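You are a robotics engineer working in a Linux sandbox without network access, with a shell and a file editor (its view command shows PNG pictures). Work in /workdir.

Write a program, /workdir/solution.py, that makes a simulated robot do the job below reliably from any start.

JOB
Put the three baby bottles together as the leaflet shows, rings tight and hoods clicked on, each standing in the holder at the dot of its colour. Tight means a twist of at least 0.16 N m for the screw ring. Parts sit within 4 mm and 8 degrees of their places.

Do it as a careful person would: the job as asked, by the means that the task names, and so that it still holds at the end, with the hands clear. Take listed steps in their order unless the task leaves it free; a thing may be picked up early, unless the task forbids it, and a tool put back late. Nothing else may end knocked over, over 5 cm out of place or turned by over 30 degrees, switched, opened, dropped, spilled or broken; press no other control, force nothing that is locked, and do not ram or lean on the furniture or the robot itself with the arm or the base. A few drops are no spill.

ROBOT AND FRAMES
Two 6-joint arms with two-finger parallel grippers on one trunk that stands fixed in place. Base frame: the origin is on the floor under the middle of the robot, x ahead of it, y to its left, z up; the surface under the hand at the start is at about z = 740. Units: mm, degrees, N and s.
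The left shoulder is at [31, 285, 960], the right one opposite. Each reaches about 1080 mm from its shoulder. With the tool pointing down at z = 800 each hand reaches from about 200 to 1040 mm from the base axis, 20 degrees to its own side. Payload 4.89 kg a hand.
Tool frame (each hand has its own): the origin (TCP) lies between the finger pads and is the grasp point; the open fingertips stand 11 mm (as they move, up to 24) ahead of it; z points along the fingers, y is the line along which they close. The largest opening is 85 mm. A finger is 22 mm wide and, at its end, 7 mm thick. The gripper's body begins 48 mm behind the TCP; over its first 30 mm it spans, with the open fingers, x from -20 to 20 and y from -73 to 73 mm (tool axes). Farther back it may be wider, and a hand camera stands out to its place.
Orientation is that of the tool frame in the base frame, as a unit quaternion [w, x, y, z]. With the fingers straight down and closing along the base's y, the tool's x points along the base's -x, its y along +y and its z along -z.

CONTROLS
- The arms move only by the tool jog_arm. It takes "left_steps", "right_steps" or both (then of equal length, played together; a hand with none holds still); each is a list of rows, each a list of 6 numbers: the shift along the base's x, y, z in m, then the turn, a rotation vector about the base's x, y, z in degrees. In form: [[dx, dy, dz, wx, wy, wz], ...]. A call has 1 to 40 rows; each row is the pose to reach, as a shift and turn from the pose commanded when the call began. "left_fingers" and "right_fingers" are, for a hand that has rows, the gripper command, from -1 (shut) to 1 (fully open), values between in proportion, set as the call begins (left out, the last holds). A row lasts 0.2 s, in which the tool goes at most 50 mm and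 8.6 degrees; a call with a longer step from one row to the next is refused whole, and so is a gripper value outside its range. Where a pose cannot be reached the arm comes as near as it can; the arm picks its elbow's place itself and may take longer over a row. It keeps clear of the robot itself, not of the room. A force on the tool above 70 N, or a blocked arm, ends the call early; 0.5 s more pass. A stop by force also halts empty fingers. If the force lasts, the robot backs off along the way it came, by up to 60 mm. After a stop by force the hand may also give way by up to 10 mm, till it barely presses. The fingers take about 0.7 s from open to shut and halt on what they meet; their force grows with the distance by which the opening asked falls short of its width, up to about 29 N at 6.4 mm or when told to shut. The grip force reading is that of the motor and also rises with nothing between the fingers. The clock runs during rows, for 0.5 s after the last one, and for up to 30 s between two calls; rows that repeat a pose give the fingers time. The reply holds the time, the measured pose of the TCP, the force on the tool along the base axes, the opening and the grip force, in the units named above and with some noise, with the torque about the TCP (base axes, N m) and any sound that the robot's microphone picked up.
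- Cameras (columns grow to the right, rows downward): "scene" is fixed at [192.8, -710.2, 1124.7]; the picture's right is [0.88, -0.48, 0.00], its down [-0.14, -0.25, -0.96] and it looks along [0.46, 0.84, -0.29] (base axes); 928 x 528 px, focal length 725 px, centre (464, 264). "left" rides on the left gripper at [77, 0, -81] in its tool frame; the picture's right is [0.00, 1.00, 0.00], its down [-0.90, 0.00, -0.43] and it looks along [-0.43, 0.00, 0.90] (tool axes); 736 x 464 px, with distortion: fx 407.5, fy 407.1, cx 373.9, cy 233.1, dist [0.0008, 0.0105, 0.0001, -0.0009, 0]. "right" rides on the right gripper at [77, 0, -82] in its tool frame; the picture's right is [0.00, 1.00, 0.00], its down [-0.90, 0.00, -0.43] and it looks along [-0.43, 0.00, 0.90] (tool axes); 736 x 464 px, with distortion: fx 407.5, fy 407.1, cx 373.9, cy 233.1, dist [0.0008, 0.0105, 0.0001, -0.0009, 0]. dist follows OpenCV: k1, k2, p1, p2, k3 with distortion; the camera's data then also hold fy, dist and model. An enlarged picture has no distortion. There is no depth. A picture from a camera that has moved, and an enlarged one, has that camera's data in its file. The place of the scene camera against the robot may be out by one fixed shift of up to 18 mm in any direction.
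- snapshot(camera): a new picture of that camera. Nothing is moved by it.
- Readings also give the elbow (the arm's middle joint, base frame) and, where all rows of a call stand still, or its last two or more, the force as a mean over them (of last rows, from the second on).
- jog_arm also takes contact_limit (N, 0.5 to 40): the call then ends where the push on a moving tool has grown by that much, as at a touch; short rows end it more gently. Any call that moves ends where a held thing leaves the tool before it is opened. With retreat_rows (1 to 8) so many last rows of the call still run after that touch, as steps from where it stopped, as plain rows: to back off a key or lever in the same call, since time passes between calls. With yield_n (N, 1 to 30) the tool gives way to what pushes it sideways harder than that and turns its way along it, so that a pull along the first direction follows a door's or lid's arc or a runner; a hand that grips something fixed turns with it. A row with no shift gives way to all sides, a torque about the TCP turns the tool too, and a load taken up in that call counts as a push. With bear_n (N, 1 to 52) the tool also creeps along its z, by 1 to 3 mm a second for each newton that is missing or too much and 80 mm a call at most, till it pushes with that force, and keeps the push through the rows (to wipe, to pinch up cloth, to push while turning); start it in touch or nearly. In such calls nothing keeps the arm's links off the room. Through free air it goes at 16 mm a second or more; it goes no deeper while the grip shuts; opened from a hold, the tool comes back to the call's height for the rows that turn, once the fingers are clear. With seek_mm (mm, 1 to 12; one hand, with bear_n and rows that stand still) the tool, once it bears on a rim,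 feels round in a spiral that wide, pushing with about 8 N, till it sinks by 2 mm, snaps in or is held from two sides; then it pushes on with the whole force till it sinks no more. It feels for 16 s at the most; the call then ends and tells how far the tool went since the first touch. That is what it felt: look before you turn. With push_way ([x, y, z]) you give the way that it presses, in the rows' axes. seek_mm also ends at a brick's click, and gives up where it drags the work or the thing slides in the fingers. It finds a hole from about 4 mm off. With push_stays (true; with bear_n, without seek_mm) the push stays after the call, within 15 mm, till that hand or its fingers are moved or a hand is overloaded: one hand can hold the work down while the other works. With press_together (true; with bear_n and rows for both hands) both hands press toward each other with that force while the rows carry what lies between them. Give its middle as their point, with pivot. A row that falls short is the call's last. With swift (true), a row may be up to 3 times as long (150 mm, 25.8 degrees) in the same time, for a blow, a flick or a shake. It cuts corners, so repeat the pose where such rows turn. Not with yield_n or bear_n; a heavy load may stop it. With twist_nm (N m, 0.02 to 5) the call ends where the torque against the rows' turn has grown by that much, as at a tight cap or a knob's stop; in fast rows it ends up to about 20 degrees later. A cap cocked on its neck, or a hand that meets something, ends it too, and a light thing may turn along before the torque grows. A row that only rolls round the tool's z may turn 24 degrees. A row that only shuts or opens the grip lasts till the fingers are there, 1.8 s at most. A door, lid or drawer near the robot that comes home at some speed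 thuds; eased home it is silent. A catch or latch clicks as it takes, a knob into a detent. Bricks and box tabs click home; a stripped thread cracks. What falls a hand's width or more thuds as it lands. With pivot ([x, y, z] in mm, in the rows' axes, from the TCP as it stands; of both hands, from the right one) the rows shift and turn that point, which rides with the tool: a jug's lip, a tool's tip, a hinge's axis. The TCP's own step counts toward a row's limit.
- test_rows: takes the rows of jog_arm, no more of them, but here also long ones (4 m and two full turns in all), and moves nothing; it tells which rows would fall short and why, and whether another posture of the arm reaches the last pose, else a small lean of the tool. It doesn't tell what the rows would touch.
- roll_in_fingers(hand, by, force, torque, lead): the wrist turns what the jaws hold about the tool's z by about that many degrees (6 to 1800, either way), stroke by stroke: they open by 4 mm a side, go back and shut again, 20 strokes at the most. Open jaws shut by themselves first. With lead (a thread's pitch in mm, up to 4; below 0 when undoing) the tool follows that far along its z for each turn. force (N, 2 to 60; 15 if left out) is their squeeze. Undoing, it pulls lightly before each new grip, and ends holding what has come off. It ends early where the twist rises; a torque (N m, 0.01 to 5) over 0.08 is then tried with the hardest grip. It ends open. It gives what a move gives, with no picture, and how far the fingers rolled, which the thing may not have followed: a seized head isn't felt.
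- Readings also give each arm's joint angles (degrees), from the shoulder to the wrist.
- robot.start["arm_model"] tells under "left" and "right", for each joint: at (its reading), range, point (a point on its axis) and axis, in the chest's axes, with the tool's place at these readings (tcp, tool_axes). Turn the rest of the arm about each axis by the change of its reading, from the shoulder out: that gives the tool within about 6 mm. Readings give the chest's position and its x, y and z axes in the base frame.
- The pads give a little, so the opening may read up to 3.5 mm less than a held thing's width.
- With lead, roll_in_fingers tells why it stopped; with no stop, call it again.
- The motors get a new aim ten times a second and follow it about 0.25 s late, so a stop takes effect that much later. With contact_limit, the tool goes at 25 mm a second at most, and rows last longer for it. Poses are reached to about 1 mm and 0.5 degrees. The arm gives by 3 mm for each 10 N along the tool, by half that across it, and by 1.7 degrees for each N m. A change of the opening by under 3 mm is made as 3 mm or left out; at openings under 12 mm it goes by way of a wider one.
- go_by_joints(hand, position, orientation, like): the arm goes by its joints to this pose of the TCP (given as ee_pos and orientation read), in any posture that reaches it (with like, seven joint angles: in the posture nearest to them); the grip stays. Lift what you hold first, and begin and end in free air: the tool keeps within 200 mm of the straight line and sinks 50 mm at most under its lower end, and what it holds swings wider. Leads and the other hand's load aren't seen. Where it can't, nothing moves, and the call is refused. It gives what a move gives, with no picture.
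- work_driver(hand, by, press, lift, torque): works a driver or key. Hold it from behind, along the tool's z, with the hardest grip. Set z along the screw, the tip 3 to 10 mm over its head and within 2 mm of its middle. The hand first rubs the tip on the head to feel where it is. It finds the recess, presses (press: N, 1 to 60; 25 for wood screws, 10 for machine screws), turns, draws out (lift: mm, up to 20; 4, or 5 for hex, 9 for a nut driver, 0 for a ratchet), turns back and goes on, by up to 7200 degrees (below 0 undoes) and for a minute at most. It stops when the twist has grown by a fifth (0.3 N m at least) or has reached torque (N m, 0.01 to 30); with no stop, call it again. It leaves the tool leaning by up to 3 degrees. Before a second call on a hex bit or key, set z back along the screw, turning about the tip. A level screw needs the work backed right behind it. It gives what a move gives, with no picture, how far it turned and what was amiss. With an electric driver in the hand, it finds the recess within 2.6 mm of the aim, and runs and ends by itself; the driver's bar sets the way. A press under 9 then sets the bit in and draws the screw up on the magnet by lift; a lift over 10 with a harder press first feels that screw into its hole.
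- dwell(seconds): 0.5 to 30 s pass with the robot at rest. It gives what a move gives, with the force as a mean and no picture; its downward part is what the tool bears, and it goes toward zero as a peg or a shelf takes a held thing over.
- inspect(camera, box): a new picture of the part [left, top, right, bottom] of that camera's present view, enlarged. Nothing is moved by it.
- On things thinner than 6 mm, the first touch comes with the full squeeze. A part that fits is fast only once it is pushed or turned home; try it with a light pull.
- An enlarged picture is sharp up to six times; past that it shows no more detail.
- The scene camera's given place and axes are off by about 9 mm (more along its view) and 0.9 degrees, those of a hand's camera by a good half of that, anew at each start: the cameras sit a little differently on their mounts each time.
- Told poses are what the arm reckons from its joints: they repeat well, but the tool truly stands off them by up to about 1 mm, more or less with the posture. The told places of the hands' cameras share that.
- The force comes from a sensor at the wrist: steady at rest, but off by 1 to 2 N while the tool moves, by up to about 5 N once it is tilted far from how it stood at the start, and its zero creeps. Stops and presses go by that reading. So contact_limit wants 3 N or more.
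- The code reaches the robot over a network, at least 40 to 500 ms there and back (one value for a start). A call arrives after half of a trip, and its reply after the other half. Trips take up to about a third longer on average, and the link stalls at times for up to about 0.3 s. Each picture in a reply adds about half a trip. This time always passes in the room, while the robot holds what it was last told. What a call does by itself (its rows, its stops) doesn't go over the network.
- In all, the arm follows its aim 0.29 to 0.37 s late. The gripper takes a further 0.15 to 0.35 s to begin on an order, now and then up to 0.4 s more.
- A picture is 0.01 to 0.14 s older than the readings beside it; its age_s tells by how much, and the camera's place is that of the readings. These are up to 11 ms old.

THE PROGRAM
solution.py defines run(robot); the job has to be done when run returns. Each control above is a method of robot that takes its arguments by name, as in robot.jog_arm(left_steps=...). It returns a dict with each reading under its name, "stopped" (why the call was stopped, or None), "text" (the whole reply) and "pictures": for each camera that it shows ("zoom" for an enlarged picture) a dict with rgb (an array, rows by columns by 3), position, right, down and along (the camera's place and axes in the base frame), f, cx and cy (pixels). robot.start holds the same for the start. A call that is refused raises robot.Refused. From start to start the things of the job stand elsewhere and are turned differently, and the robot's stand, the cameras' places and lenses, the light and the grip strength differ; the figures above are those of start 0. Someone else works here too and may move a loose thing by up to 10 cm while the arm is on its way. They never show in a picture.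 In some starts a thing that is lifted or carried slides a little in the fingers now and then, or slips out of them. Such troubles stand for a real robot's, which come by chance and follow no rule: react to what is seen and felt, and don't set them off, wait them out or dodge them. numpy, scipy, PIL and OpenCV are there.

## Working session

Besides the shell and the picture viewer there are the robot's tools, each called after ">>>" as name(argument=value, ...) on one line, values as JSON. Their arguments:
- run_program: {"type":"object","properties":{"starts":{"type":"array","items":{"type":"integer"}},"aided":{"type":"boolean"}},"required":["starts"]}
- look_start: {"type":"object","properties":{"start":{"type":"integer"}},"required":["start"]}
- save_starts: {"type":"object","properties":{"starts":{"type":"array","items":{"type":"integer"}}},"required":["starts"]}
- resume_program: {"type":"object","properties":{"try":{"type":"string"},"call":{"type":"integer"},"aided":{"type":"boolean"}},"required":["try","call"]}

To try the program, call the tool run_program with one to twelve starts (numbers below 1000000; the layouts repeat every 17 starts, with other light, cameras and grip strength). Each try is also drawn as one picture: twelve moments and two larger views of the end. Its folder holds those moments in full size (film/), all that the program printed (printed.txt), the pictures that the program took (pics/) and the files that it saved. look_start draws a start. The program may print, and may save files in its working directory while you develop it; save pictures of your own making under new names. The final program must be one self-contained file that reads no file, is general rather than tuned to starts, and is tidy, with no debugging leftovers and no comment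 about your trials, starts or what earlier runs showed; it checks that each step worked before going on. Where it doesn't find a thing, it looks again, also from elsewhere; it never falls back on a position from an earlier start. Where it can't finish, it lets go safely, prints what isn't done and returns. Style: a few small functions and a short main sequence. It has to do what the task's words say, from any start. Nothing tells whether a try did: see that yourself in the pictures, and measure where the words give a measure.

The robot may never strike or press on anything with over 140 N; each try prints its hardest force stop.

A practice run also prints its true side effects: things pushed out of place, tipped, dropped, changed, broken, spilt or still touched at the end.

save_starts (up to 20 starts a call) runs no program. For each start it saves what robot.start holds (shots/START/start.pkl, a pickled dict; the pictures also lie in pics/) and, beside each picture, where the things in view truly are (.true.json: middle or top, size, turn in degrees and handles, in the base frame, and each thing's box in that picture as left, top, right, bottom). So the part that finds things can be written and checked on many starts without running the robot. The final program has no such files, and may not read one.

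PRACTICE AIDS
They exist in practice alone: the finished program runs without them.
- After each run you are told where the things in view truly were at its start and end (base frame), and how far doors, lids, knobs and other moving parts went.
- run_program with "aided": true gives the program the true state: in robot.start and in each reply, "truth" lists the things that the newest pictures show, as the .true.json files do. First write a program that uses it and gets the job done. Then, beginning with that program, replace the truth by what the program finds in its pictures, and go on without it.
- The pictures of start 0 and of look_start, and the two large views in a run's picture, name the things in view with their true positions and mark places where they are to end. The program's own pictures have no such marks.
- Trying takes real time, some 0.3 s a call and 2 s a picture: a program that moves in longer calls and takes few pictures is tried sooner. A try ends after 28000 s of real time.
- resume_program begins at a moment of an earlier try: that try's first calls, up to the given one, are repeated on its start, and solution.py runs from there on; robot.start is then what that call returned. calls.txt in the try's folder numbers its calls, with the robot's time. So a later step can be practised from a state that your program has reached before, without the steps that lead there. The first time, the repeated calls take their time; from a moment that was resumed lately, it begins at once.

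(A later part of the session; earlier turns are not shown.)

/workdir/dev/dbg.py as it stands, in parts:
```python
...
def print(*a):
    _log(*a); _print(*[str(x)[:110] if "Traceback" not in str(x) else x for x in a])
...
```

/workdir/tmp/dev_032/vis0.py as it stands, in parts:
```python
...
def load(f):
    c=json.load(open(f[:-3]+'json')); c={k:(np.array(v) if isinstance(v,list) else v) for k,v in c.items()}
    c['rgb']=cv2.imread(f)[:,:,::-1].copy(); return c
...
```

View /workdir/tmp/vent037.png

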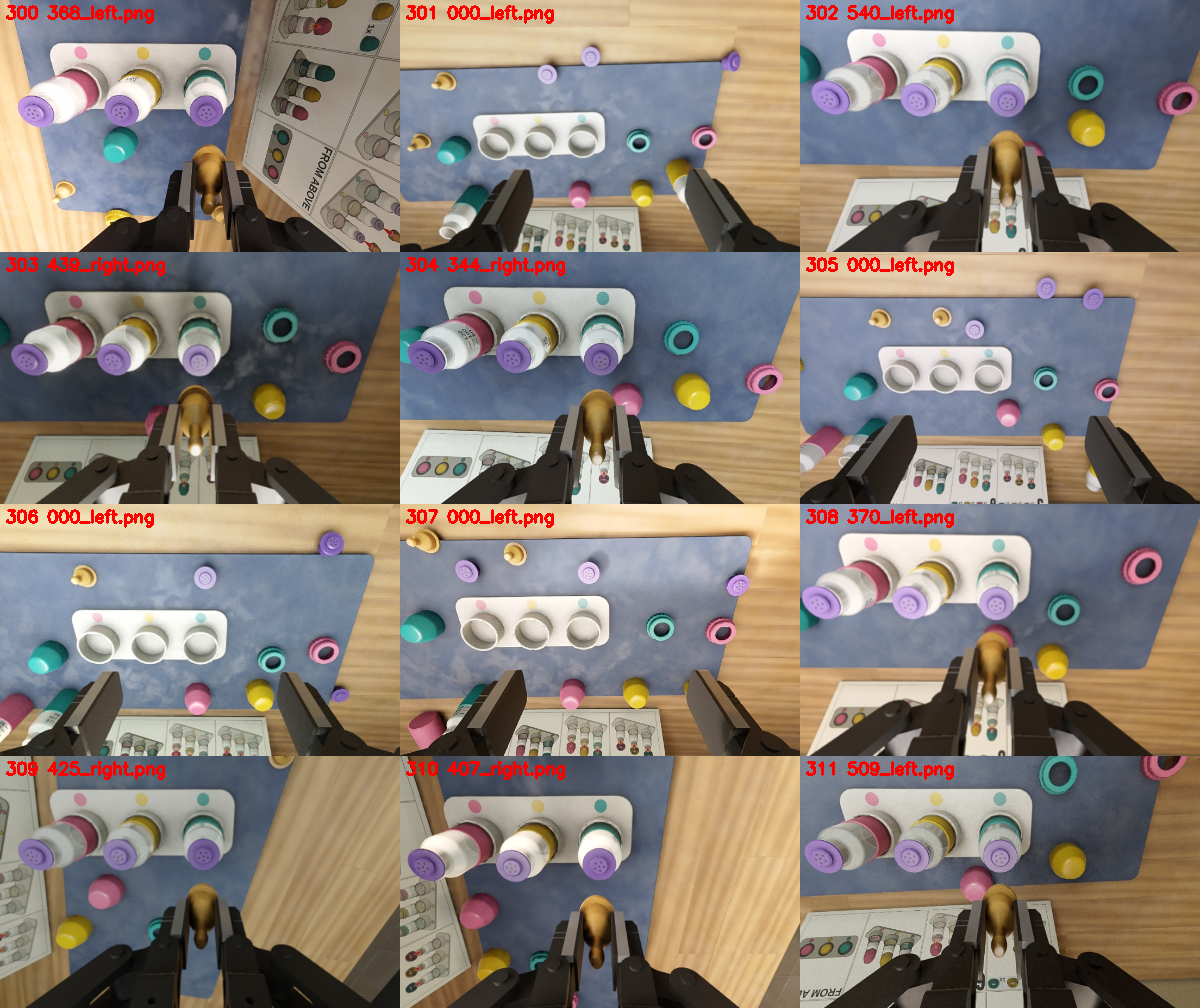

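```bash
cd /workdir && python3 - <<'EOF'
import glob,os,cv2,json,numpy as np
rows=[]
for s in (301,305,306,307):
    fs=sorted(glob.glob(f'/workdir/runs/037_start{s}/pics/*.png'),key=lambda f:int(os.path.basename(f).split('_')[0]))
    fs=[f for f in fs if 'zoom' not in f and 'scene' not in f]
    for f in fs:
        im=cv2.imread(f); h=cv2.cvtColor(im,cv2.COLOR_BGR2HSV)
        dark=(im[380:440,270:320].max(2)<110).mean(); p=h[275:330,360:390]
        if int(os.path.basename(f).split('_')[0])>250 and dark>.6 and ((p[...,0]>8)&(p[...,0]<28)&(p[...,1]>120)).mean()>.6: break
    im=cv2.resize(im,(400,252)); cv2.putText(im,f'{s} {os.path.basename(f)}',(5,18),0,.55,(0,0,255),2); rows.append(im)
for n in '375 378 381 423 427 430 474 477 480 521 524 529 540 543 550 565 575 614'.split():
    g=glob.glob(f'/workdir/runs/037_start302/pics/{n}_*.png')
    if g:
        im=cv2.resize(cv2.imread(g[0]),(400,252)); cv2.putText(im,f'302 {os.path.basename(g[0])}',(5,18),0,.55,(0,0,255),2); rows.append(im)
while len(rows)%4: rows.append(rows[0]*0)
cv2.imwrite('/workdir/tmp/vent037.png',cv2.resize(np.vstack([np.hstack(rows[i:i+4]) for i in range(0,len(rows),4)]),None,fx=.8,fy=.8,interpolation=cv2.INTER_AREA))
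EOF
```

```text
(no output)
```

View /workdir/tmp/vent037.png

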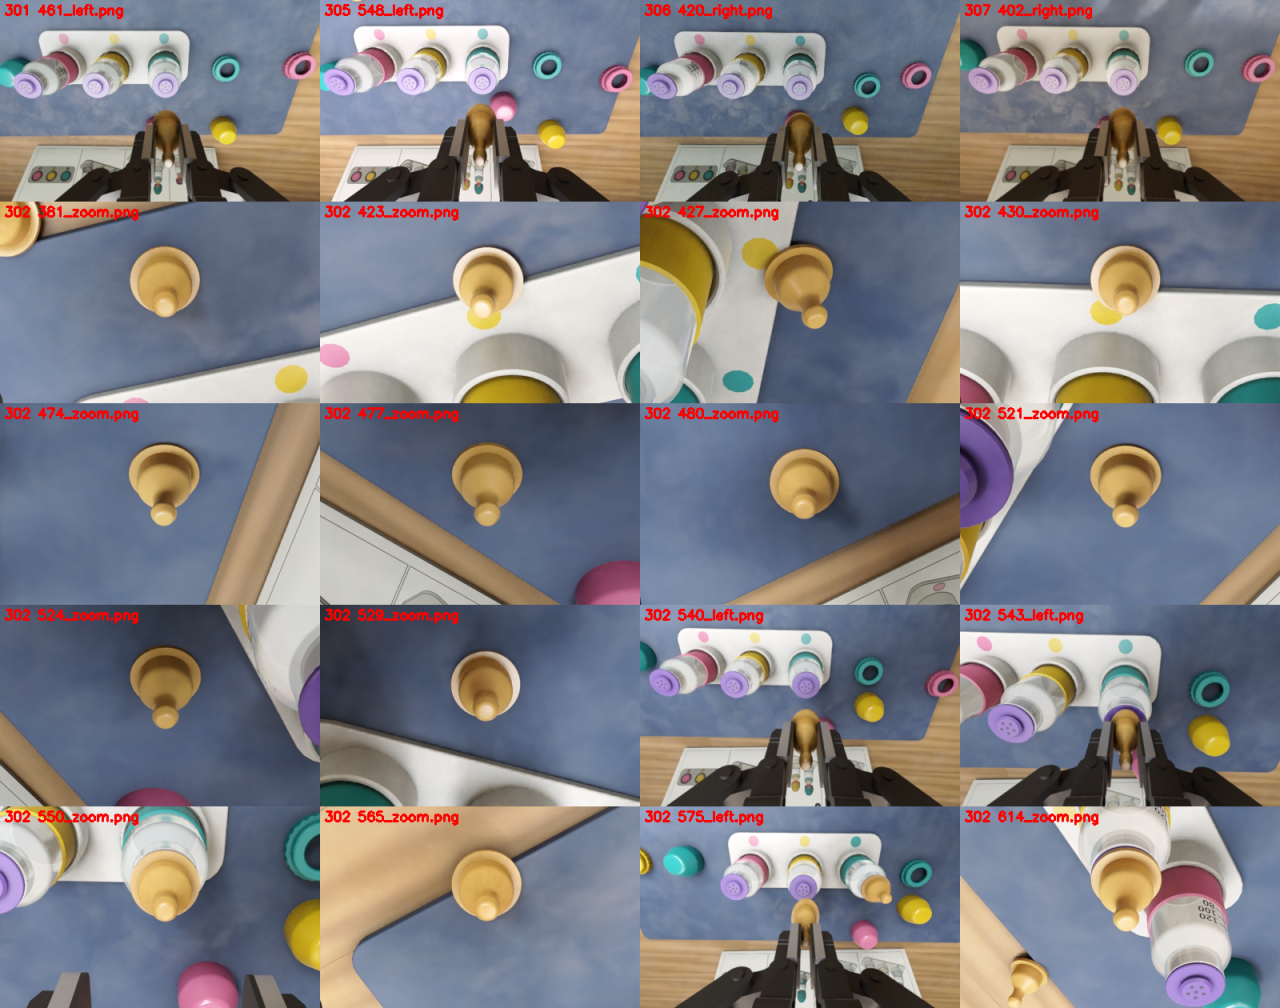

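>>> run_program(starts=[312,313,314,315,316,329,330,331,332,333,335,338], aided=false)

```text
start 312: the program ran to its end; ended at 1662 s after 861 calls; force stops 0; side effects: none; picture: runs/038_start312/film.png
truly, at the start (base frame, mm): bottle holder middle [626.0, 90.0, 767.0], turned -90.0 degrees; baby bottle middle [785.0, -5.0, 805.0], turned 56.0 degrees; vent insert middle [619.0, 460.0, 755.0], turned 26.0 degrees; bottle teat middle [498.0, 214.0, 768.0], turned 180.0 degrees; baby bottle middle [780.0, 420.0, 805.0], turned -115.0 degrees; vent insert middle [539.0, 117.0, 760.0], turned 41.0 degrees; bottle teat middle [479.0, -82.0, 764.0], turned 21.0 degrees; baby bottle middle [783.0, -146.0, 805.0], turned 20.0 degrees; vent insert middle [714.0, 388.0, 760.0], turned -3.0 degrees; bottle teat middle [817.0, -217.0, 763.0], turned 148.0 degrees; screw ring middle [645.0, 290.0, 759.0], turned -90.0 degrees; bottle hood middle [620.0, -113.0, 772.0], turned 93.0 degrees; screw ring middle [626.0, -199.0, 759.0], turned 139.0 degrees; bottle hood middle [779.0, 290.0, 772.0], turned -142.0 degrees; screw ring middle [628.0, 362.0, 759.0], turned -68.0 degrees; bottle hood middle [759.0, 122.0, 772.0], turned 131.0 degrees
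truly, at the end (base frame, mm): bottle holder middle [627.0, 92.0, 767.0], turned -90.0 degrees; baby bottle middle [637.0, 179.0, 811.0], turned 41.0 degrees; baby bottle middle [637.0, 93.0, 811.0], turned -132.0 degrees; baby bottle middle [637.0, 7.0, 811.0], turned 4.0 degrees; screw ring middle [637.0, 179.0, 865.0], turned 111.0 degrees; bottle hood middle [637.0, 179.0, 888.0], turned 75.0 degrees; screw ring middle [637.0, 93.0, 865.0], turned -39.0 degrees; bottle hood middle [637.0, 93.0, 888.0], turned -139.0 degrees; screw ring middle [637.0, 7.0, 865.0], turned 109.0 degrees; bottle hood middle [637.0, 7.0, 888.0], turned 163.0 degrees; cross handle middle [515.0, 695.0, 748.0], turned -70.0 degrees; enamel tray middle [515.0, -705.0, 754.0], turned -90.0 degrees; valve shroud middle [600.0, 685.0, 757.0], turned -90.0 degrees
The pink bottle, at its teat: the fingers missed the teat; looking again.
All three bottles are put together.

start 313: the program ran to its end; ended at 1576 s after 839 calls; force stops 0; side effects: none; picture: runs/038_start313/film.png
truly, at the start (base frame, mm): bottle holder middle [673.0, 140.0, 767.0], turned -91.0 degrees; baby bottle middle [776.0, -42.0, 805.0], turned -115.0 degrees; vent insert middle [593.0, 478.0, 760.0], turned -39.0 degrees; bottle teat middle [585.0, -4.0, 768.0], turned -29.0 degrees; baby bottle middle [787.0, 468.0, 805.0], turned -120.0 degrees; vent insert middle [528.0, 313.0, 750.0], turned -16.0 degrees; bottle teat middle [578.0, 104.0, 768.0], turned 33.0 degrees; baby bottle middle [952.0, -148.0, 766.0], turned -105.0 degrees; vent insert middle [587.0, 396.0, 760.0], turned -62.0 degrees; bottle teat middle [535.0, -85.0, 768.0], turned 180.0 degrees; screw ring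 middle [697.0, 340.0, 759.0], turned -91.0 degrees; bottle hood middle [699.0, -65.0, 772.0], turned 99.0 degrees; screw ring middle [711.0, -194.0, 759.0], turned 1.0 degrees; bottle hood middle [827.0, 297.0, 772.0], turned -177.0 degrees; screw ring middle [695.0, 472.0, 759.0], turned 23.0 degrees; bottle hood middle [825.0, 173.0, 772.0], turned -138.0 degrees
truly, at the end (base frame, mm): bottle holder middle [675.0, 137.0, 767.0], turned -92.0 degrees; baby bottle middle [688.0, 223.0, 811.0], turned -88.0 degrees; baby bottle middle [684.0, 137.0, 811.0], turned -138.0 degrees; baby bottle middle [681.0, 51.0, 811.0], turned -74.0 degrees; screw ring middle [688.0, 223.0, 865.0], turned 93.0 degrees; bottle hood middle [688.0, 223.0, 888.0], turned 130.0 degrees; screw ring middle [684.0, 137.0, 865.0], turned 169.0 degrees; bottle hood middle [684.0, 137.0, 888.0], turned -175.0 degrees; screw ring middle [681.0, 51.0, 865.0], turned -166.0 degrees; bottle hood middle [681.0, 51.0, 888.0], turned -128.0 degrees; enamel tray middle [565.0, -655.0, 754.0], turned -90.0 degrees
All three bottles are put together.

start 314: the program ran to its end; ended at 1389 s after 764 calls; force stops 0; side effects: none; picture: runs/038_start314/film.png
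truly, at the start (base frame, mm): bottle holder middle [677.0, 151.0, 767.0], turned -92.0 degrees; baby bottle middle [767.0, -32.0, 805.0], turned -98.0 degrees; vent insert middle [633.0, 441.0, 760.0], turned -130.0 degrees; bottle teat middle [609.0, -87.0, 768.0], turned -146.0 degrees; baby bottle middle [825.0, 473.0, 805.0], turned 52.0 degrees; vent insert middle [562.0, 99.0, 760.0], turned -99.0 degrees; bottle teat middle [550.0, -212.0, 763.0], turned 133.0 degrees; baby bottle middle [801.0, -129.0, 805.0], turned -43.0 degrees; vent insert middle [596.0, 383.0, 760.0], turned 132.0 degrees; bottle teat middle [538.0, -97.0, 768.0], turned -158.0 degrees; screw ring middle [722.0, 333.0, 759.0], turned -115.0 degrees; bottle hood middle [688.0, -49.0, 772.0], turned -92.0 degrees; screw ring middle [614.0, -167.0, 759.0], turned 178.0 degrees; bottle hood middle [804.0, 346.0, 772.0], turned -92.0 degrees; screw ring middle [741.0, 462.0, 759.0], turned -123.0 degrees; bottle hood middle [789.0, 185.0, 772.0], turned 83.0 degrees
truly, at the end (base frame, mm): bottle holder middle [678.0, 151.0, 767.0], turned -92.0 degrees; baby bottle middle [690.0, 235.0, 811.0], turned -72.0 degrees; baby bottle middle [687.0, 149.0, 811.0], turned 34.0 degrees; baby bottle middle [685.0, 64.0, 811.0], turned -61.0 degrees; screw ring middle [690.0, 235.0, 865.0], turned 52.0 degrees; bottle hood middle [690.0, 235.0, 888.0], turned -64.0 degrees; screw ring middle [687.0, 149.0, 865.0], turned -10.0 degrees; bottle hood middle [687.0, 149.0, 888.0], turned -95.0 degrees; screw ring middle [685.0, 64.0, 865.0], turned 50.0 degrees; bottle hood middle [685.0, 64.0, 888.0], turned 161.0 degrees; enamel tray middle [565.0, -655.0, 754.0], turned -90.0 degrees
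All three bottles are put together.

start 315: the program ran to its end; ended at 1671 s after 866 calls; force stops 0; side effects: none; picture: runs/038_start315/film.png
truly, at the start (base frame, mm): bottle holder middle [623.0, 147.0, 767.0], turned -91.0 degrees; baby bottle middle [738.0, 4.0, 805.0], turned -34.0 degrees; vent insert middle [574.0, 497.0, 760.0], turned -18.0 degrees; bottle teat middle [498.0, 152.0, 768.0], turned -41.0 degrees; baby bottle middle [761.0, 456.0, 805.0], turned 163.0 degrees; vent insert middle [478.0, 440.0, 754.0], turned -165.0 degrees; bottle teat middle [602.0, -114.0, 768.0], turned 49.0 degrees; baby bottle middle [773.0, -137.0, 805.0], turned -26.0 degrees; vent insert middle [467.0, 298.0, 755.0], turned -83.0 degrees; bottle teat middle [726.0, -218.0, 763.0], turned -168.0 degrees; screw ring middle [639.0, 366.0, 759.0], turned 12.0 degrees; bottle hood middle [660.0, -23.0, 772.0], turned 91.0 degrees; screw ring middle [610.0, -199.0, 759.0], turned -39.0 degrees; bottle hood middle [745.0, 346.0, 772.0], turned -91.0 degrees; screw ring middle [648.0, 483.0, 759.0], turned -126.0 degrees; bottle hood middle [780.0, 247.0, 772.0], turned -128.0 degrees
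truly, at the end (base frame, mm): bottle holder middle [626.0, 144.0, 767.0], turned -91.0 degrees; baby bottle middle [636.0, 229.0, 811.0], turned -19.0 degrees; baby bottle middle [635.0, 143.0, 811.0], turned 143.0 degrees; baby bottle middle [633.0, 57.0, 811.0], turned -45.0 degrees; screw ring middle [636.0, 229.0, 865.0], turned 178.0 degrees; bottle hood middle [636.0, 229.0, 888.0], turned 30.0 degrees; screw ring middle [635.0, 143.0, 865.0], turned 123.0 degrees; bottle hood middle [635.0, 143.0, 888.0], turned -101.0 degrees; screw ring middle [633.0, 57.0, 865.0], turned 56.0 degrees; bottle hood middle [633.0, 57.0, 888.0], turned -132.0 degrees; enamel tray middle [515.0, -655.0, 754.0], turned -90.0 degrees
The pink bottle, at its vent: the left arm was stopped in row 15 (left hand): the held thing left the tool; the commanded pose is now the measured one; looking again.
All three bottles are put together.

start 316: the program ran to its end; ended at 1478 s after 856 calls; force stops 0; side effects: none; picture: runs/038_start316/film.png
truly, at the start (base frame, mm): bottle holder middle [729.0, 75.0, 767.0], turned -87.0 degrees; baby bottle middle [856.0, -43.0, 805.0], turned -73.0 degrees; vent insert middle [662.0, 387.0, 760.0], turned 40.0 degrees; bottle teat middle [588.0, -114.0, 764.0], turned -102.0 degrees; baby bottle middle [841.0, 427.0, 805.0], turned -71.0 degrees; vent insert middle [646.0, 59.0, 760.0], turned 59.0 degrees; bottle teat middle [650.0, -32.0, 768.0], turned -6.0 degrees; baby bottle middle [882.0, -172.0, 805.0], turned 171.0 degrees; vent insert middle [624.0, 282.0, 760.0], turned -154.0 degrees; bottle teat middle [698.0, -272.0, 768.0], turned 108.0 degrees; screw ring middle [739.0, 276.0, 759.0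], turned -87.0 degrees; bottle hood middle [749.0, -94.0, 772.0], turned -2.0 degrees; screw ring middle [776.0, -256.0, 759.0], turned -37.0 degrees; bottle hood middle [820.0, 257.0, 772.0], turned -178.0 degrees; screw ring middle [747.0, 422.0, 759.0], turned -60.0 degrees; bottle hood middle [835.0, 173.0, 772.0], turned -23.0 degrees
truly, at the end (base frame, mm): bottle holder middle [730.0, 78.0, 767.0], turned -87.0 degrees; baby bottle middle [735.0, 163.0, 811.0], turned -42.0 degrees; baby bottle middle [739.0, 78.0, 811.0], turned -84.0 degrees; baby bottle middle [744.0, -8.0, 811.0], turned 157.0 degrees; screw ring middle [735.0, 164.0, 865.0], turned 102.0 degrees; bottle hood middle [735.0, 164.0, 888.0], turned 47.0 degrees; screw ring middle [739.0, 78.0, 865.0], turned 148.0 degrees; bottle hood middle [739.0, 78.0, 888.0], turned -177.0 degrees; screw ring middle [744.0, -8.0, 865.0], turned 112.0 degrees; bottle hood middle [744.0, -8.0, 888.0], turned 22.0 degrees; enamel tray middle [615.0, -705.0, 754.0], turned -90.0 degrees
The teal bottle, at its teat: the fingers missed the teat; looking again.
All three bottles are put together.

start 329: the program ran to its end; ended at 1569 s after 824 calls; force stops 0; side effects: none; picture: runs/038_start329/film.png
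truly, at the start (base frame, mm): bottle holder middle [626.0, 90.0, 767.0], turned -90.0 degrees; baby bottle middle [785.0, -5.0, 805.0], turned 56.0 degrees; vent insert middle [619.0, 460.0, 755.0], turned 26.0 degrees; bottle teat middle [498.0, 214.0, 768.0], turned 180.0 degrees; baby bottle middle [780.0, 420.0, 805.0], turned -115.0 degrees; vent insert middle [539.0, 117.0, 760.0], turned 41.0 degrees; bottle teat middle [479.0, -82.0, 764.0], turned 21.0 degrees; baby bottle middle [783.0, -146.0, 805.0], turned 20.0 degrees; vent insert middle [714.0, 388.0, 760.0], turned -3.0 degrees; bottle teat middle [817.0, -217.0, 763.0], turned 148.0 degrees; screw ring middle [645.0, 290.0, 759.0], turned -90.0 degrees; bottle hood middle [620.0, -113.0, 772.0], turned 93.0 degrees; screw ring middle [626.0, -199.0, 759.0], turned 139.0 degrees; bottle hood middle [779.0, 290.0, 772.0], turned -142.0 degrees; screw ring middle [628.0, 362.0, 759.0], turned -68.0 degrees; bottle hood middle [759.0, 122.0, 772.0], turned 131.0 degrees
truly, at the end (base frame, mm): bottle holder middle [627.0, 91.0, 767.0], turned -90.0 degrees; baby bottle middle [636.0, 177.0, 811.0], turned 42.0 degrees; baby bottle middle [636.0, 91.0, 811.0], turned -133.0 degrees; baby bottle middle [637.0, 6.0, 811.0], turned 3.0 degrees; screw ring middle [636.0, 177.0, 865.0], turned 113.0 degrees; bottle hood middle [636.0, 177.0, 888.0], turned 75.0 degrees; screw ring middle [636.0, 91.0, 865.0], turned -51.0 degrees; bottle hood middle [636.0, 91.0, 888.0], turned -138.0 degrees; screw ring middle [637.0, 6.0, 865.0], turned 100.0 degrees; bottle hood middle [637.0, 6.0, 888.0], turned 165.0 degrees; cross handle middle [515.0, 695.0, 748.0], turned -70.0 degrees; enamel tray middle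 [515.0, -705.0, 754.0], turned -90.0 degrees; valve shroud middle [600.0, 685.0, 757.0], turned -90.0 degrees
All three bottles are put together.

start 330: the program ran to its end; ended at 1512 s after 813 calls; force stops 0; side effects: none; picture: runs/038_start330/film.png
truly, at the start (base frame, mm): bottle holder middle [673.0, 140.0, 767.0], turned -91.0 degrees; baby bottle middle [776.0, -42.0, 805.0], turned -115.0 degrees; vent insert middle [593.0, 478.0, 760.0], turned -39.0 degrees; bottle teat middle [585.0, -4.0, 768.0], turned -29.0 degrees; baby bottle middle [787.0, 468.0, 805.0], turned -120.0 degrees; vent insert middle [528.0, 313.0, 750.0], turned -16.0 degrees; bottle teat middle [578.0, 104.0, 768.0], turned 33.0 degrees; baby bottle middle [952.0, -148.0, 766.0], turned -105.0 degrees; vent insert middle [587.0, 396.0, 760.0], turned -62.0 degrees; bottle teat middle [535.0, -85.0, 768.0], turned 180.0 degrees; screw ring middle [697.0, 340.0, 759.0], turned -91.0 degrees; bottle hood middle [699.0, -65.0, 772.0], turned 99.0 degrees; screw ring middle [711.0, -194.0, 759.0], turned 1.0 degrees; bottle hood middle [827.0, 297.0, 772.0], turned -177.0 degrees; screw ring middle [695.0, 472.0, 759.0], turned 23.0 degrees; bottle hood middle [825.0, 173.0, 772.0], turned -138.0 degrees
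truly, at the end (base frame, mm): bottle holder middle [674.0, 138.0, 767.0], turned -92.0 degrees; baby bottle middle [686.0, 223.0, 811.0], turned -88.0 degrees; baby bottle middle [683.0, 137.0, 811.0], turned -138.0 degrees; baby bottle middle [681.0, 51.0, 811.0], turned -72.0 degrees; screw ring middle [686.0, 223.0, 865.0], turned 95.0 degrees; bottle hood middle [686.0, 223.0, 888.0], turned 133.0 degrees; screw ring middle [683.0, 137.0, 865.0], turned 173.0 degrees; bottle hood middle [683.0, 137.0, 888.0], turned 179.0 degrees; screw ring middle [681.0, 51.0, 865.0], turned -168.0 degrees; bottle hood middle [681.0, 51.0, 888.0], turned -127.0 degrees; enamel tray middle [565.0, -655.0, 754.0], turned -90.0 degrees
All three bottles are put together.

start 331: the program ran to its end; ended at 1836 s after 886 calls; force stops 0; side effects: none; picture: runs/038_start331/film.png
truly, at the start (base frame, mm): bottle holder middle [677.0, 151.0, 767.0], turned -92.0 degrees; baby bottle middle [767.0, -32.0, 805.0], turned -98.0 degrees; vent insert middle [633.0, 441.0, 760.0], turned -130.0 degrees; bottle teat middle [609.0, -87.0, 768.0], turned -146.0 degrees; baby bottle middle [825.0, 473.0, 805.0], turned 52.0 degrees; vent insert middle [562.0, 99.0, 760.0], turned -99.0 degrees; bottle teat middle [550.0, -212.0, 763.0], turned 133.0 degrees; baby bottle middle [801.0, -129.0, 805.0], turned -43.0 degrees; vent insert middle [596.0, 383.0, 760.0], turned 132.0 degrees; bottle teat middle [538.0, -97.0, 768.0], turned -158.0 degrees; screw ring middle [722.0, 333.0, 759.0], turned -115.0 degrees; bottle hood middle [688.0, -49.0, 772.0], turned -92.0 degrees; screw ring middle [614.0, -167.0, 759.0], turned 178.0 degrees; bottle hood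 middle [804.0, 346.0, 772.0], turned -92.0 degrees; screw ring middle [741.0, 462.0, 759.0], turned -123.0 degrees; bottle hood middle [789.0, 185.0, 772.0], turned 83.0 degrees
truly, at the end (base frame, mm): bottle holder middle [678.0, 150.0, 767.0], turned -92.0 degrees; baby bottle middle [690.0, 235.0, 811.0], turned 109.0 degrees; baby bottle middle [688.0, 149.0, 811.0], turned 34.0 degrees; baby bottle middle [684.0, 62.0, 811.0], turned -59.0 degrees; screw ring middle [690.0, 235.0, 865.0], turned 51.0 degrees; bottle hood middle [690.0, 235.0, 888.0], turned -65.0 degrees; screw ring middle [688.0, 149.0, 865.0], turned -11.0 degrees; bottle hood middle [688.0, 149.0, 888.0], turned -106.0 degrees; screw ring middle [684.0, 62.0, 865.0], turned 47.0 degrees; bottle hood middle [684.0, 62.0, 888.0], turned 160.0 degrees; enamel tray middle [565.0, -655.0, 754.0], turned -90.0 degrees
The teal bottle, at its bottle: the left arm was stopped in row 13 (left hand): the held thing left the tool; the commanded pose is now the measured one; looking again.
All three bottles are put together.

start 332: the program ran to its end; ended at 1665 s after 834 calls; force stops 0; side effects: none; picture: runs/038_start332/film.png
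truly, at the start (base frame, mm): bottle holder middle [623.0, 147.0, 767.0], turned -91.0 degrees; baby bottle middle [738.0, 4.0, 805.0], turned -34.0 degrees; vent insert middle [574.0, 497.0, 760.0], turned -18.0 degrees; bottle teat middle [498.0, 152.0, 768.0], turned -41.0 degrees; baby bottle middle [761.0, 456.0, 805.0], turned 163.0 degrees; vent insert middle [478.0, 440.0, 754.0], turned -165.0 degrees; bottle teat middle [602.0, -114.0, 768.0], turned 49.0 degrees; baby bottle middle [773.0, -137.0, 805.0], turned -26.0 degrees; vent insert middle [467.0, 298.0, 755.0], turned -83.0 degrees; bottle teat middle [726.0, -218.0, 763.0], turned -168.0 degrees; screw ring middle [639.0, 366.0, 759.0], turned 12.0 degrees; bottle hood middle [660.0, -23.0, 772.0], turned 91.0 degrees; screw ring middle [610.0, -199.0, 759.0], turned -39.0 degrees; bottle hood middle [745.0, 346.0, 772.0], turned -91.0 degrees; screw ring middle [648.0, 483.0, 759.0], turned -126.0 degrees; bottle hood middle [780.0, 247.0, 772.0], turned -128.0 degrees
truly, at the end (base frame, mm): bottle holder middle [625.0, 144.0, 767.0], turned -91.0 degrees; baby bottle middle [636.0, 230.0, 811.0], turned -19.0 degrees; baby bottle middle [635.0, 145.0, 811.0], turned 146.0 degrees; baby bottle middle [633.0, 58.0, 811.0], turned -44.0 degrees; screw ring middle [636.0, 230.0, 865.0], turned -177.0 degrees; bottle hood middle [636.0, 230.0, 888.0], turned 30.0 degrees; screw ring middle [635.0, 145.0, 865.0], turned 130.0 degrees; bottle hood middle [635.0, 145.0, 888.0], turned -92.0 degrees; screw ring middle [633.0, 58.0, 865.0], turned 44.0 degrees; bottle hood middle [633.0, 58.0, 888.0], turned -130.0 degrees; enamel tray middle [515.0, -655.0, 754.0], turned -90.0 degrees
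The pink bottle, at its teat: the fingers missed the teat; looking again.
All three bottles are put together.

start 333: the program ran to its end; ended at 1413 s after 791 calls; force stops 0; side effects: none; picture: runs/038_start333/film.png
truly, at the start (base frame, mm): bottle holder middle [729.0, 75.0, 767.0], turned -87.0 degrees; baby bottle middle [856.0, -43.0, 805.0], turned -73.0 degrees; vent insert middle [662.0, 387.0, 760.0], turned 40.0 degrees; bottle teat middle [588.0, -114.0, 764.0], turned -102.0 degrees; baby bottle middle [841.0, 427.0, 805.0], turned -71.0 degrees; vent insert middle [646.0, 59.0, 760.0], turned 59.0 degrees; bottle teat middle [650.0, -32.0, 768.0], turned -6.0 degrees; baby bottle middle [882.0, -172.0, 805.0], turned 171.0 degrees; vent insert middle [624.0, 282.0, 760.0], turned -154.0 degrees; bottle teat middle [698.0, -272.0, 768.0], turned 108.0 degrees; screw ring middle [739.0, 276.0, 759.0], turned -87.0 degrees; bottle hood middle [749.0, -94.0, 772.0], turned -2.0 degrees; screw ring middle [776.0, -256.0, 759.0], turned -37.0 degrees; bottle hood middle [820.0, 257.0, 772.0], turned -178.0 degrees; screw ring middle [747.0, 422.0, 759.0], turned -60.0 degrees; bottle hood middle [835.0, 173.0, 772.0], turned -23.0 degrees
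truly, at the end (base frame, mm): bottle holder middle [730.0, 74.0, 767.0], turned -88.0 degrees; baby bottle middle [736.0, 160.0, 811.0], turned -40.0 degrees; baby bottle middle [740.0, 75.0, 811.0], turned -84.0 degrees; baby bottle middle [743.0, -12.0, 811.0], turned 157.0 degrees; screw ring middle [736.0, 160.0, 865.0], turned 101.0 degrees; bottle hood middle [736.0, 160.0, 888.0], turned 48.0 degrees; screw ring middle [740.0, 75.0, 865.0], turned 151.0 degrees; bottle hood middle [740.0, 75.0, 888.0], turned -175.0 degrees; screw ring middle [743.0, -12.0, 865.0], turned 110.0 degrees; bottle hood middle [743.0, -12.0, 888.0], turned 13.0 degrees; cross handle middle [615.0, 695.0, 748.0], turned -70.0 degrees; enamel tray middle [615.0, -705.0, 754.0], turned -90.0 degrees
All three bottles are put together.

start 335: the program ran to its end; ended at 1685 s after 887 calls; force stops 0; side effects: none; picture: runs/038_start335/film.png
truly, at the start (base frame, mm): bottle holder middle [675.0, 138.0, 767.0], turned -88.0 degrees; baby bottle middle [830.0, -30.0, 805.0], turned -58.0 degrees; vent insert middle [530.0, 492.0, 755.0], turned -46.0 degrees; bottle teat middle [564.0, -21.0, 768.0], turned -29.0 degrees; baby bottle middle [761.0, 431.0, 805.0], turned -135.0 degrees; vent insert middle [521.0, 244.0, 750.0], turned 78.0 degrees; bottle teat middle [688.0, -108.0, 768.0], turned 49.0 degrees; baby bottle middle [839.0, -293.0, 765.0], turned -178.0 degrees; vent insert middle [549.0, 167.0, 760.0], turned 84.0 degrees; bottle teat middle [562.0, -147.0, 768.0], turned 157.0 degrees; screw ring middle [688.0, 338.0, 759.0], turned -88.0 degrees; bottle hood middle [702.0, -39.0, 772.0], turned 79.0 degrees; screw ring middle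 [690.0, -216.0, 758.0], turned -52.0 degrees; bottle hood middle [818.0, 354.0, 772.0], turned 99.0 degrees; screw ring middle [681.0, 472.0, 759.0], turned 93.0 degrees; bottle hood middle [821.0, 212.0, 772.0], turned 164.0 degrees
truly, at the end (base frame, mm): bottle holder middle [674.0, 141.0, 767.0], turned -88.0 degrees; baby bottle middle [681.0, 226.0, 811.0], turned -43.0 degrees; baby bottle middle [685.0, 141.0, 811.0], turned -143.0 degrees; baby bottle middle [687.0, 56.0, 811.0], turned -65.0 degrees; screw ring middle [681.0, 226.0, 865.0], turned 98.0 degrees; bottle hood middle [681.0, 226.0, 888.0], turned 109.0 degrees; screw ring middle [685.0, 141.0, 865.0], turned -134.0 degrees; bottle hood middle [685.0, 141.0, 888.0], turned 104.0 degrees; screw ring middle [687.0, 56.0, 865.0], turned -100.0 degrees; bottle hood middle [687.0, 56.0, 888.0], turned 167.0 degrees; enamel tray middle [565.0, -655.0, 754.0], turned -90.0 degrees
All three bottles are put together.

start 338: the program ran to its end; ended at 1540 s after 827 calls; force stops 0; side effects: none; picture: runs/038_start338/film.png
truly, at the start (base frame, mm): bottle holder middle [621.0, 86.0, 767.0], turned -88.0 degrees; baby bottle middle [773.0, -84.0, 805.0], turned -50.0 degrees; vent insert middle [480.0, 419.0, 760.0], turned -31.0 degrees; bottle teat middle [786.0, -270.0, 764.0], turned 157.0 degrees; baby bottle middle [774.0, 437.0, 805.0], turned -164.0 degrees; vent insert middle [564.0, 320.0, 760.0], turned -89.0 degrees; bottle teat middle [476.0, -107.0, 763.0], turned 75.0 degrees; baby bottle middle [738.0, -179.0, 805.0], turned -141.0 degrees; vent insert middle [512.0, -5.0, 760.0], turned -179.0 degrees; bottle teat middle [584.0, -125.0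, 768.0], turned -48.0 degrees; screw ring middle [633.0, 286.0, 759.0], turned -88.0 degrees; bottle hood middle [658.0, -90.0, 772.0], turned -162.0 degrees; screw ring middle [659.0, -223.0, 759.0], turned -173.0 degrees; bottle hood middle [715.0, 318.0, 772.0], turned 162.0 degrees; screw ring middle [693.0, 429.0, 759.0], turned 127.0 degrees; bottle hood middle [737.0, 215.0, 772.0], turned -165.0 degrees
truly, at the end (base frame, mm): bottle holder middle [622.0, 89.0, 767.0], turned -88.0 degrees; baby bottle middle [628.0, 175.0, 811.0], turned -63.0 degrees; baby bottle middle [631.0, 90.0, 811.0], turned -177.0 degrees; baby bottle middle [635.0, 3.0, 811.0], turned -154.0 degrees; screw ring middle [628.0, 175.0, 865.0], turned 101.0 degrees; bottle hood middle [628.0, 175.0, 888.0], turned 138.0 degrees; screw ring middle [631.0, 90.0, 865.0], turned 18.0 degrees; bottle hood middle [631.0, 90.0, 888.0], turned 168.0 degrees; screw ring middle [635.0, 3.0, 865.0], turned -59.0 degrees; bottle hood middle [635.0, 3.0, 888.0], turned -148.0 degrees; cross handle middle [515.0, 695.0, 748.0], turned -70.0 degrees; enamel tray middle [515.0, -705.0, 754.0], turned -90.0 degrees; valve shroud middle [600.0, 685.0, 757.0], turned -90.0 degrees
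The yellow bottle, at its teat: the fingers missed the teat; looking again.
All three bottles are put together.
```

```bash
cd /workdir
cmp solution.py runs/038_start338/solution.py && echo same; python3 - <<'EOF'
import glob,os,cv2,json,numpy as np
num=lambda f:int(os.path.basename(f).split('_')[0])
rows=[]
for s in (312,313,314,315,316,329,330,331,332,333,335,338):
    fs=sorted(glob.glob(f'/workdir/runs/038_start{s}/pics/*.png'),key=num)
    for f in [f for f in fs if 'zoom' not in f and 'scene' not in f]:
        im=cv2.imread(f); h=cv2.cvtColor(im,cv2.COLOR_BGR2HSV)
        dark=(im[380:440,270:320].max(2)<110).mean(); p=h[275:330,360:390]
        if num(f)>250 and dark>.6 and ((p[...,0]>8)&(p[...,0]<28)&(p[...,1]>120)).mean()>.6: break
    im=cv2.resize(im,(320,202),interpolation=cv2.INTER_AREA); cv2.putText(im,f'{s} {os.path.basename(f)}',(5,18),0,.55,(0,0,255),2); rows.append(im)
cv2.imwrite('/workdir/tmp/vent038.png',np.vstack([np.hstack(rows[i:i+4]) for i in range(0,len(rows),4)]))
for s in (312,316,332,338):
    fs=sorted(glob.glob(f'/workdir/runs/038_start{s}/pics/*.png'),key=num)
    print(s,' '.join(os.path.basename(f)[:-4].replace('_zoom','z').replace('_left','L').replace('_right','R') for f in fs if 300<num(f)<620))
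EOF
cat $(ls runs/038_start312/pics/*zoom.json | head -1)
```

```text
same
312 303z 323z 327z 330z 341L 344L 348z 352z 355z 359z 369L 372L 380z 386z 389z 394z 414z 417z 420z 431R 434R 441z 445z 448z 452z 466R 469R 472R 475R 482L 485L 488L 491L 496z 500z 506z 526z 529z 532z 542R 546R 553z 558z 561z 564z 575L 578L 582z 588z 595z
316 305z 308z 311z 322L 325L 329z 333z 338z 342z 354L 357L 361z 367z 371z 378z 392R 395R 398R 401R 407L 410L 414L 417L 421z 424z 427z 438L 441L 448z 454z 457z 460z 480z 483z 486z 497R 500R 507z 511z 514z 517z 528R 531R 538z 544z 548z 551z 561L 564L 568z 574z 582z
332 309L 312L 316z 321z 324z 327z 350z 353z 356z 367L 370L 374z 378z 381z 385z 395L 398L 406z 412z 415z 418z 429R 432R 439z 443z 447z 451z 466R 469R 472R 475R 481L 484L 487L 490L 496z 499z 502z 513R 516R 524z 529z 532z 535z 546L 549L 553z 559z 566z 612z 615z 619z
338 301R 305z 312z 316z 320z 332L 335L 339z 346z 349z 352z 363R 366R 373z 378z 381z 385z 400R 403R 406R 409R 416L 419L 422L 425L 430z 433z 437z 447R 450R 458z 462z 465z 469z 489z 492z 495z 506R 509R 516z 522z 525z 528z 538L 541L 545z 552z 559z 605z 608z 611z
{"position": [607.3, 59.8, 1048.7], "right": [0.3392, 0.9407, -0.0021], "down": [0.7397, -0.2654, 0.6184], "along": [0.5812, -0.2113, -0.7858], "f": 844.9, "cx": 369.3, "cy": 234.7, "age_s": 0.124}
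```

View /workdir/tmp/vent038.png

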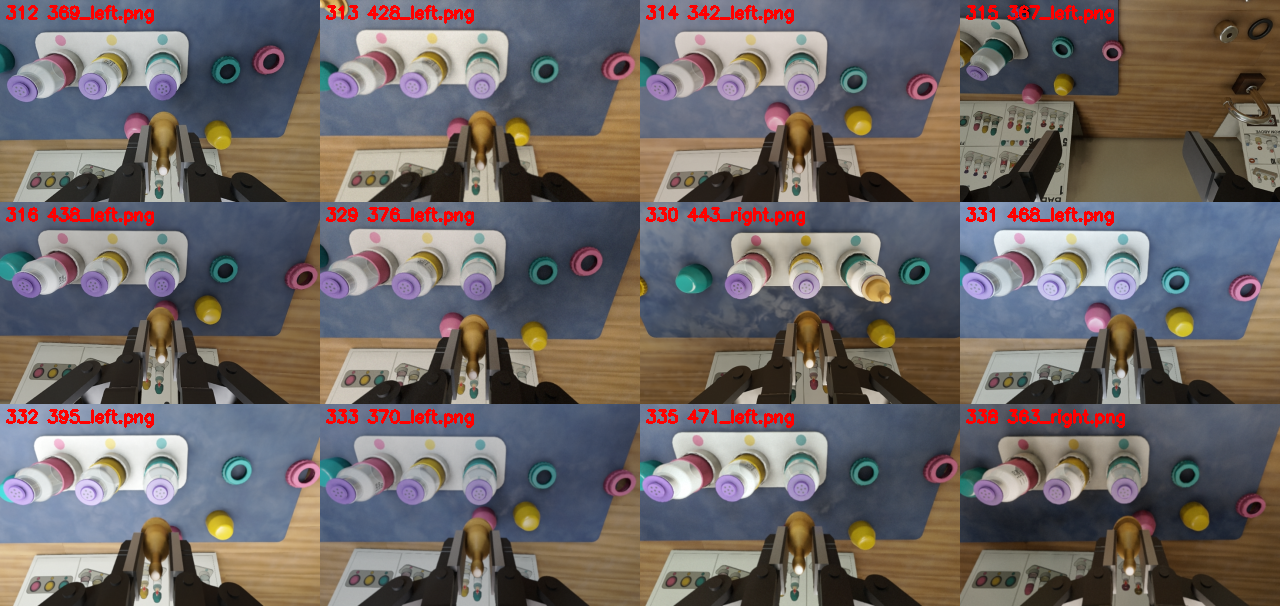

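```bash
cd /workdir && python3 - <<'EOF'
import glob,os,cv2,json,numpy as np
num=lambda f:int(os.path.basename(f).split('_')[0])
rows=[]
def add(f,s):
    im=cv2.resize(cv2.imread(f),(320,202),interpolation=cv2.INTER_AREA); cv2.putText(im,f'{s} {os.path.basename(f)}',(5,18),0,.55,(0,0,255),2); rows.append(im)
def aim(f):
    j=json.load(open(f[:-4]+'.json')); h,w=cv2.imread(f).shape[:2]
    d=np.array(j['along'])+np.array(j['right'])*(w/2-j['cx'])/j['f']+np.array(j['down'])*(h/2-j['cy'])/j['f']; p=np.array(j['position'])
    return (p+d*(768-p[2])/d[2])[:2].round()
for s,a,b in ((312,452,496),(316,378,421),(332,451,496),(338,385,430)):
    fa,fb=(f'/workdir/runs/038_start{s}/pics/{n}_zoom.png' for n in (a,b)); print(s,aim(fa),aim(fb),np.linalg.norm(aim(fa)-aim(fb)).round()); add(fa,s); add(fb,s)
for s in (315,330):
    fs=sorted(glob.glob(f'/workdir/runs/038_start{s}/pics/*.png'),key=num); fs=[f for f in fs if 'zoom' not in f]
    c=[f for f in fs if (400 if s==315 else 380)<num(f)<(470 if s==315 else 443)]; print(s,[os.path.basename(f) for f in c])
    for f in c[:2]: add(f,s)
while len(rows)%4: rows.append(rows[0]*0)
cv2.imwrite('/workdir/tmp/vent038.png',np.vstack([np.hstack(rows[i:i+4]) for i in range(0,len(rows),4)]))
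EOF
```

```text
312 [ 816. -217.] [ 875. -260.] 73.0
316 [649. -31.] [625.  14.] 51.0
332 [ 723. -216.] [ 680. -276.] 74.0
338 [ 472. -107.] [388. -40.] 107.0
315 ['419_left.png', '422_left.png', '447_left.png', '450_left.png']
330 ['381_left.png', '384_left.png', '410_left.png', '413_left.png']
```

View /workdir/tmp/vent038.png

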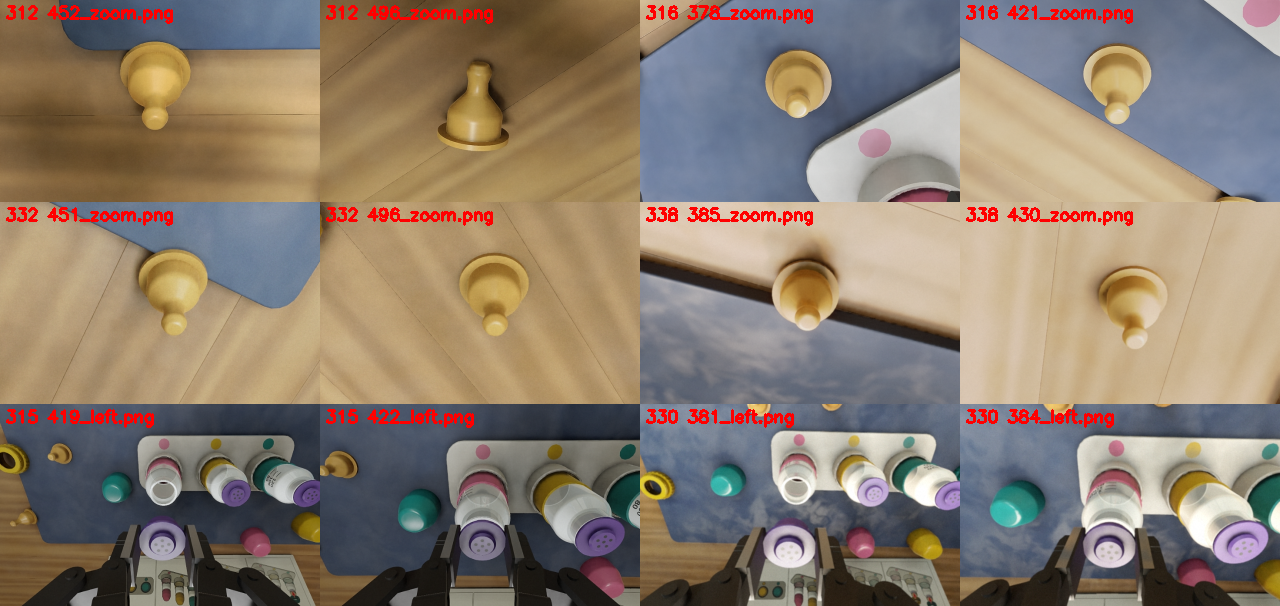

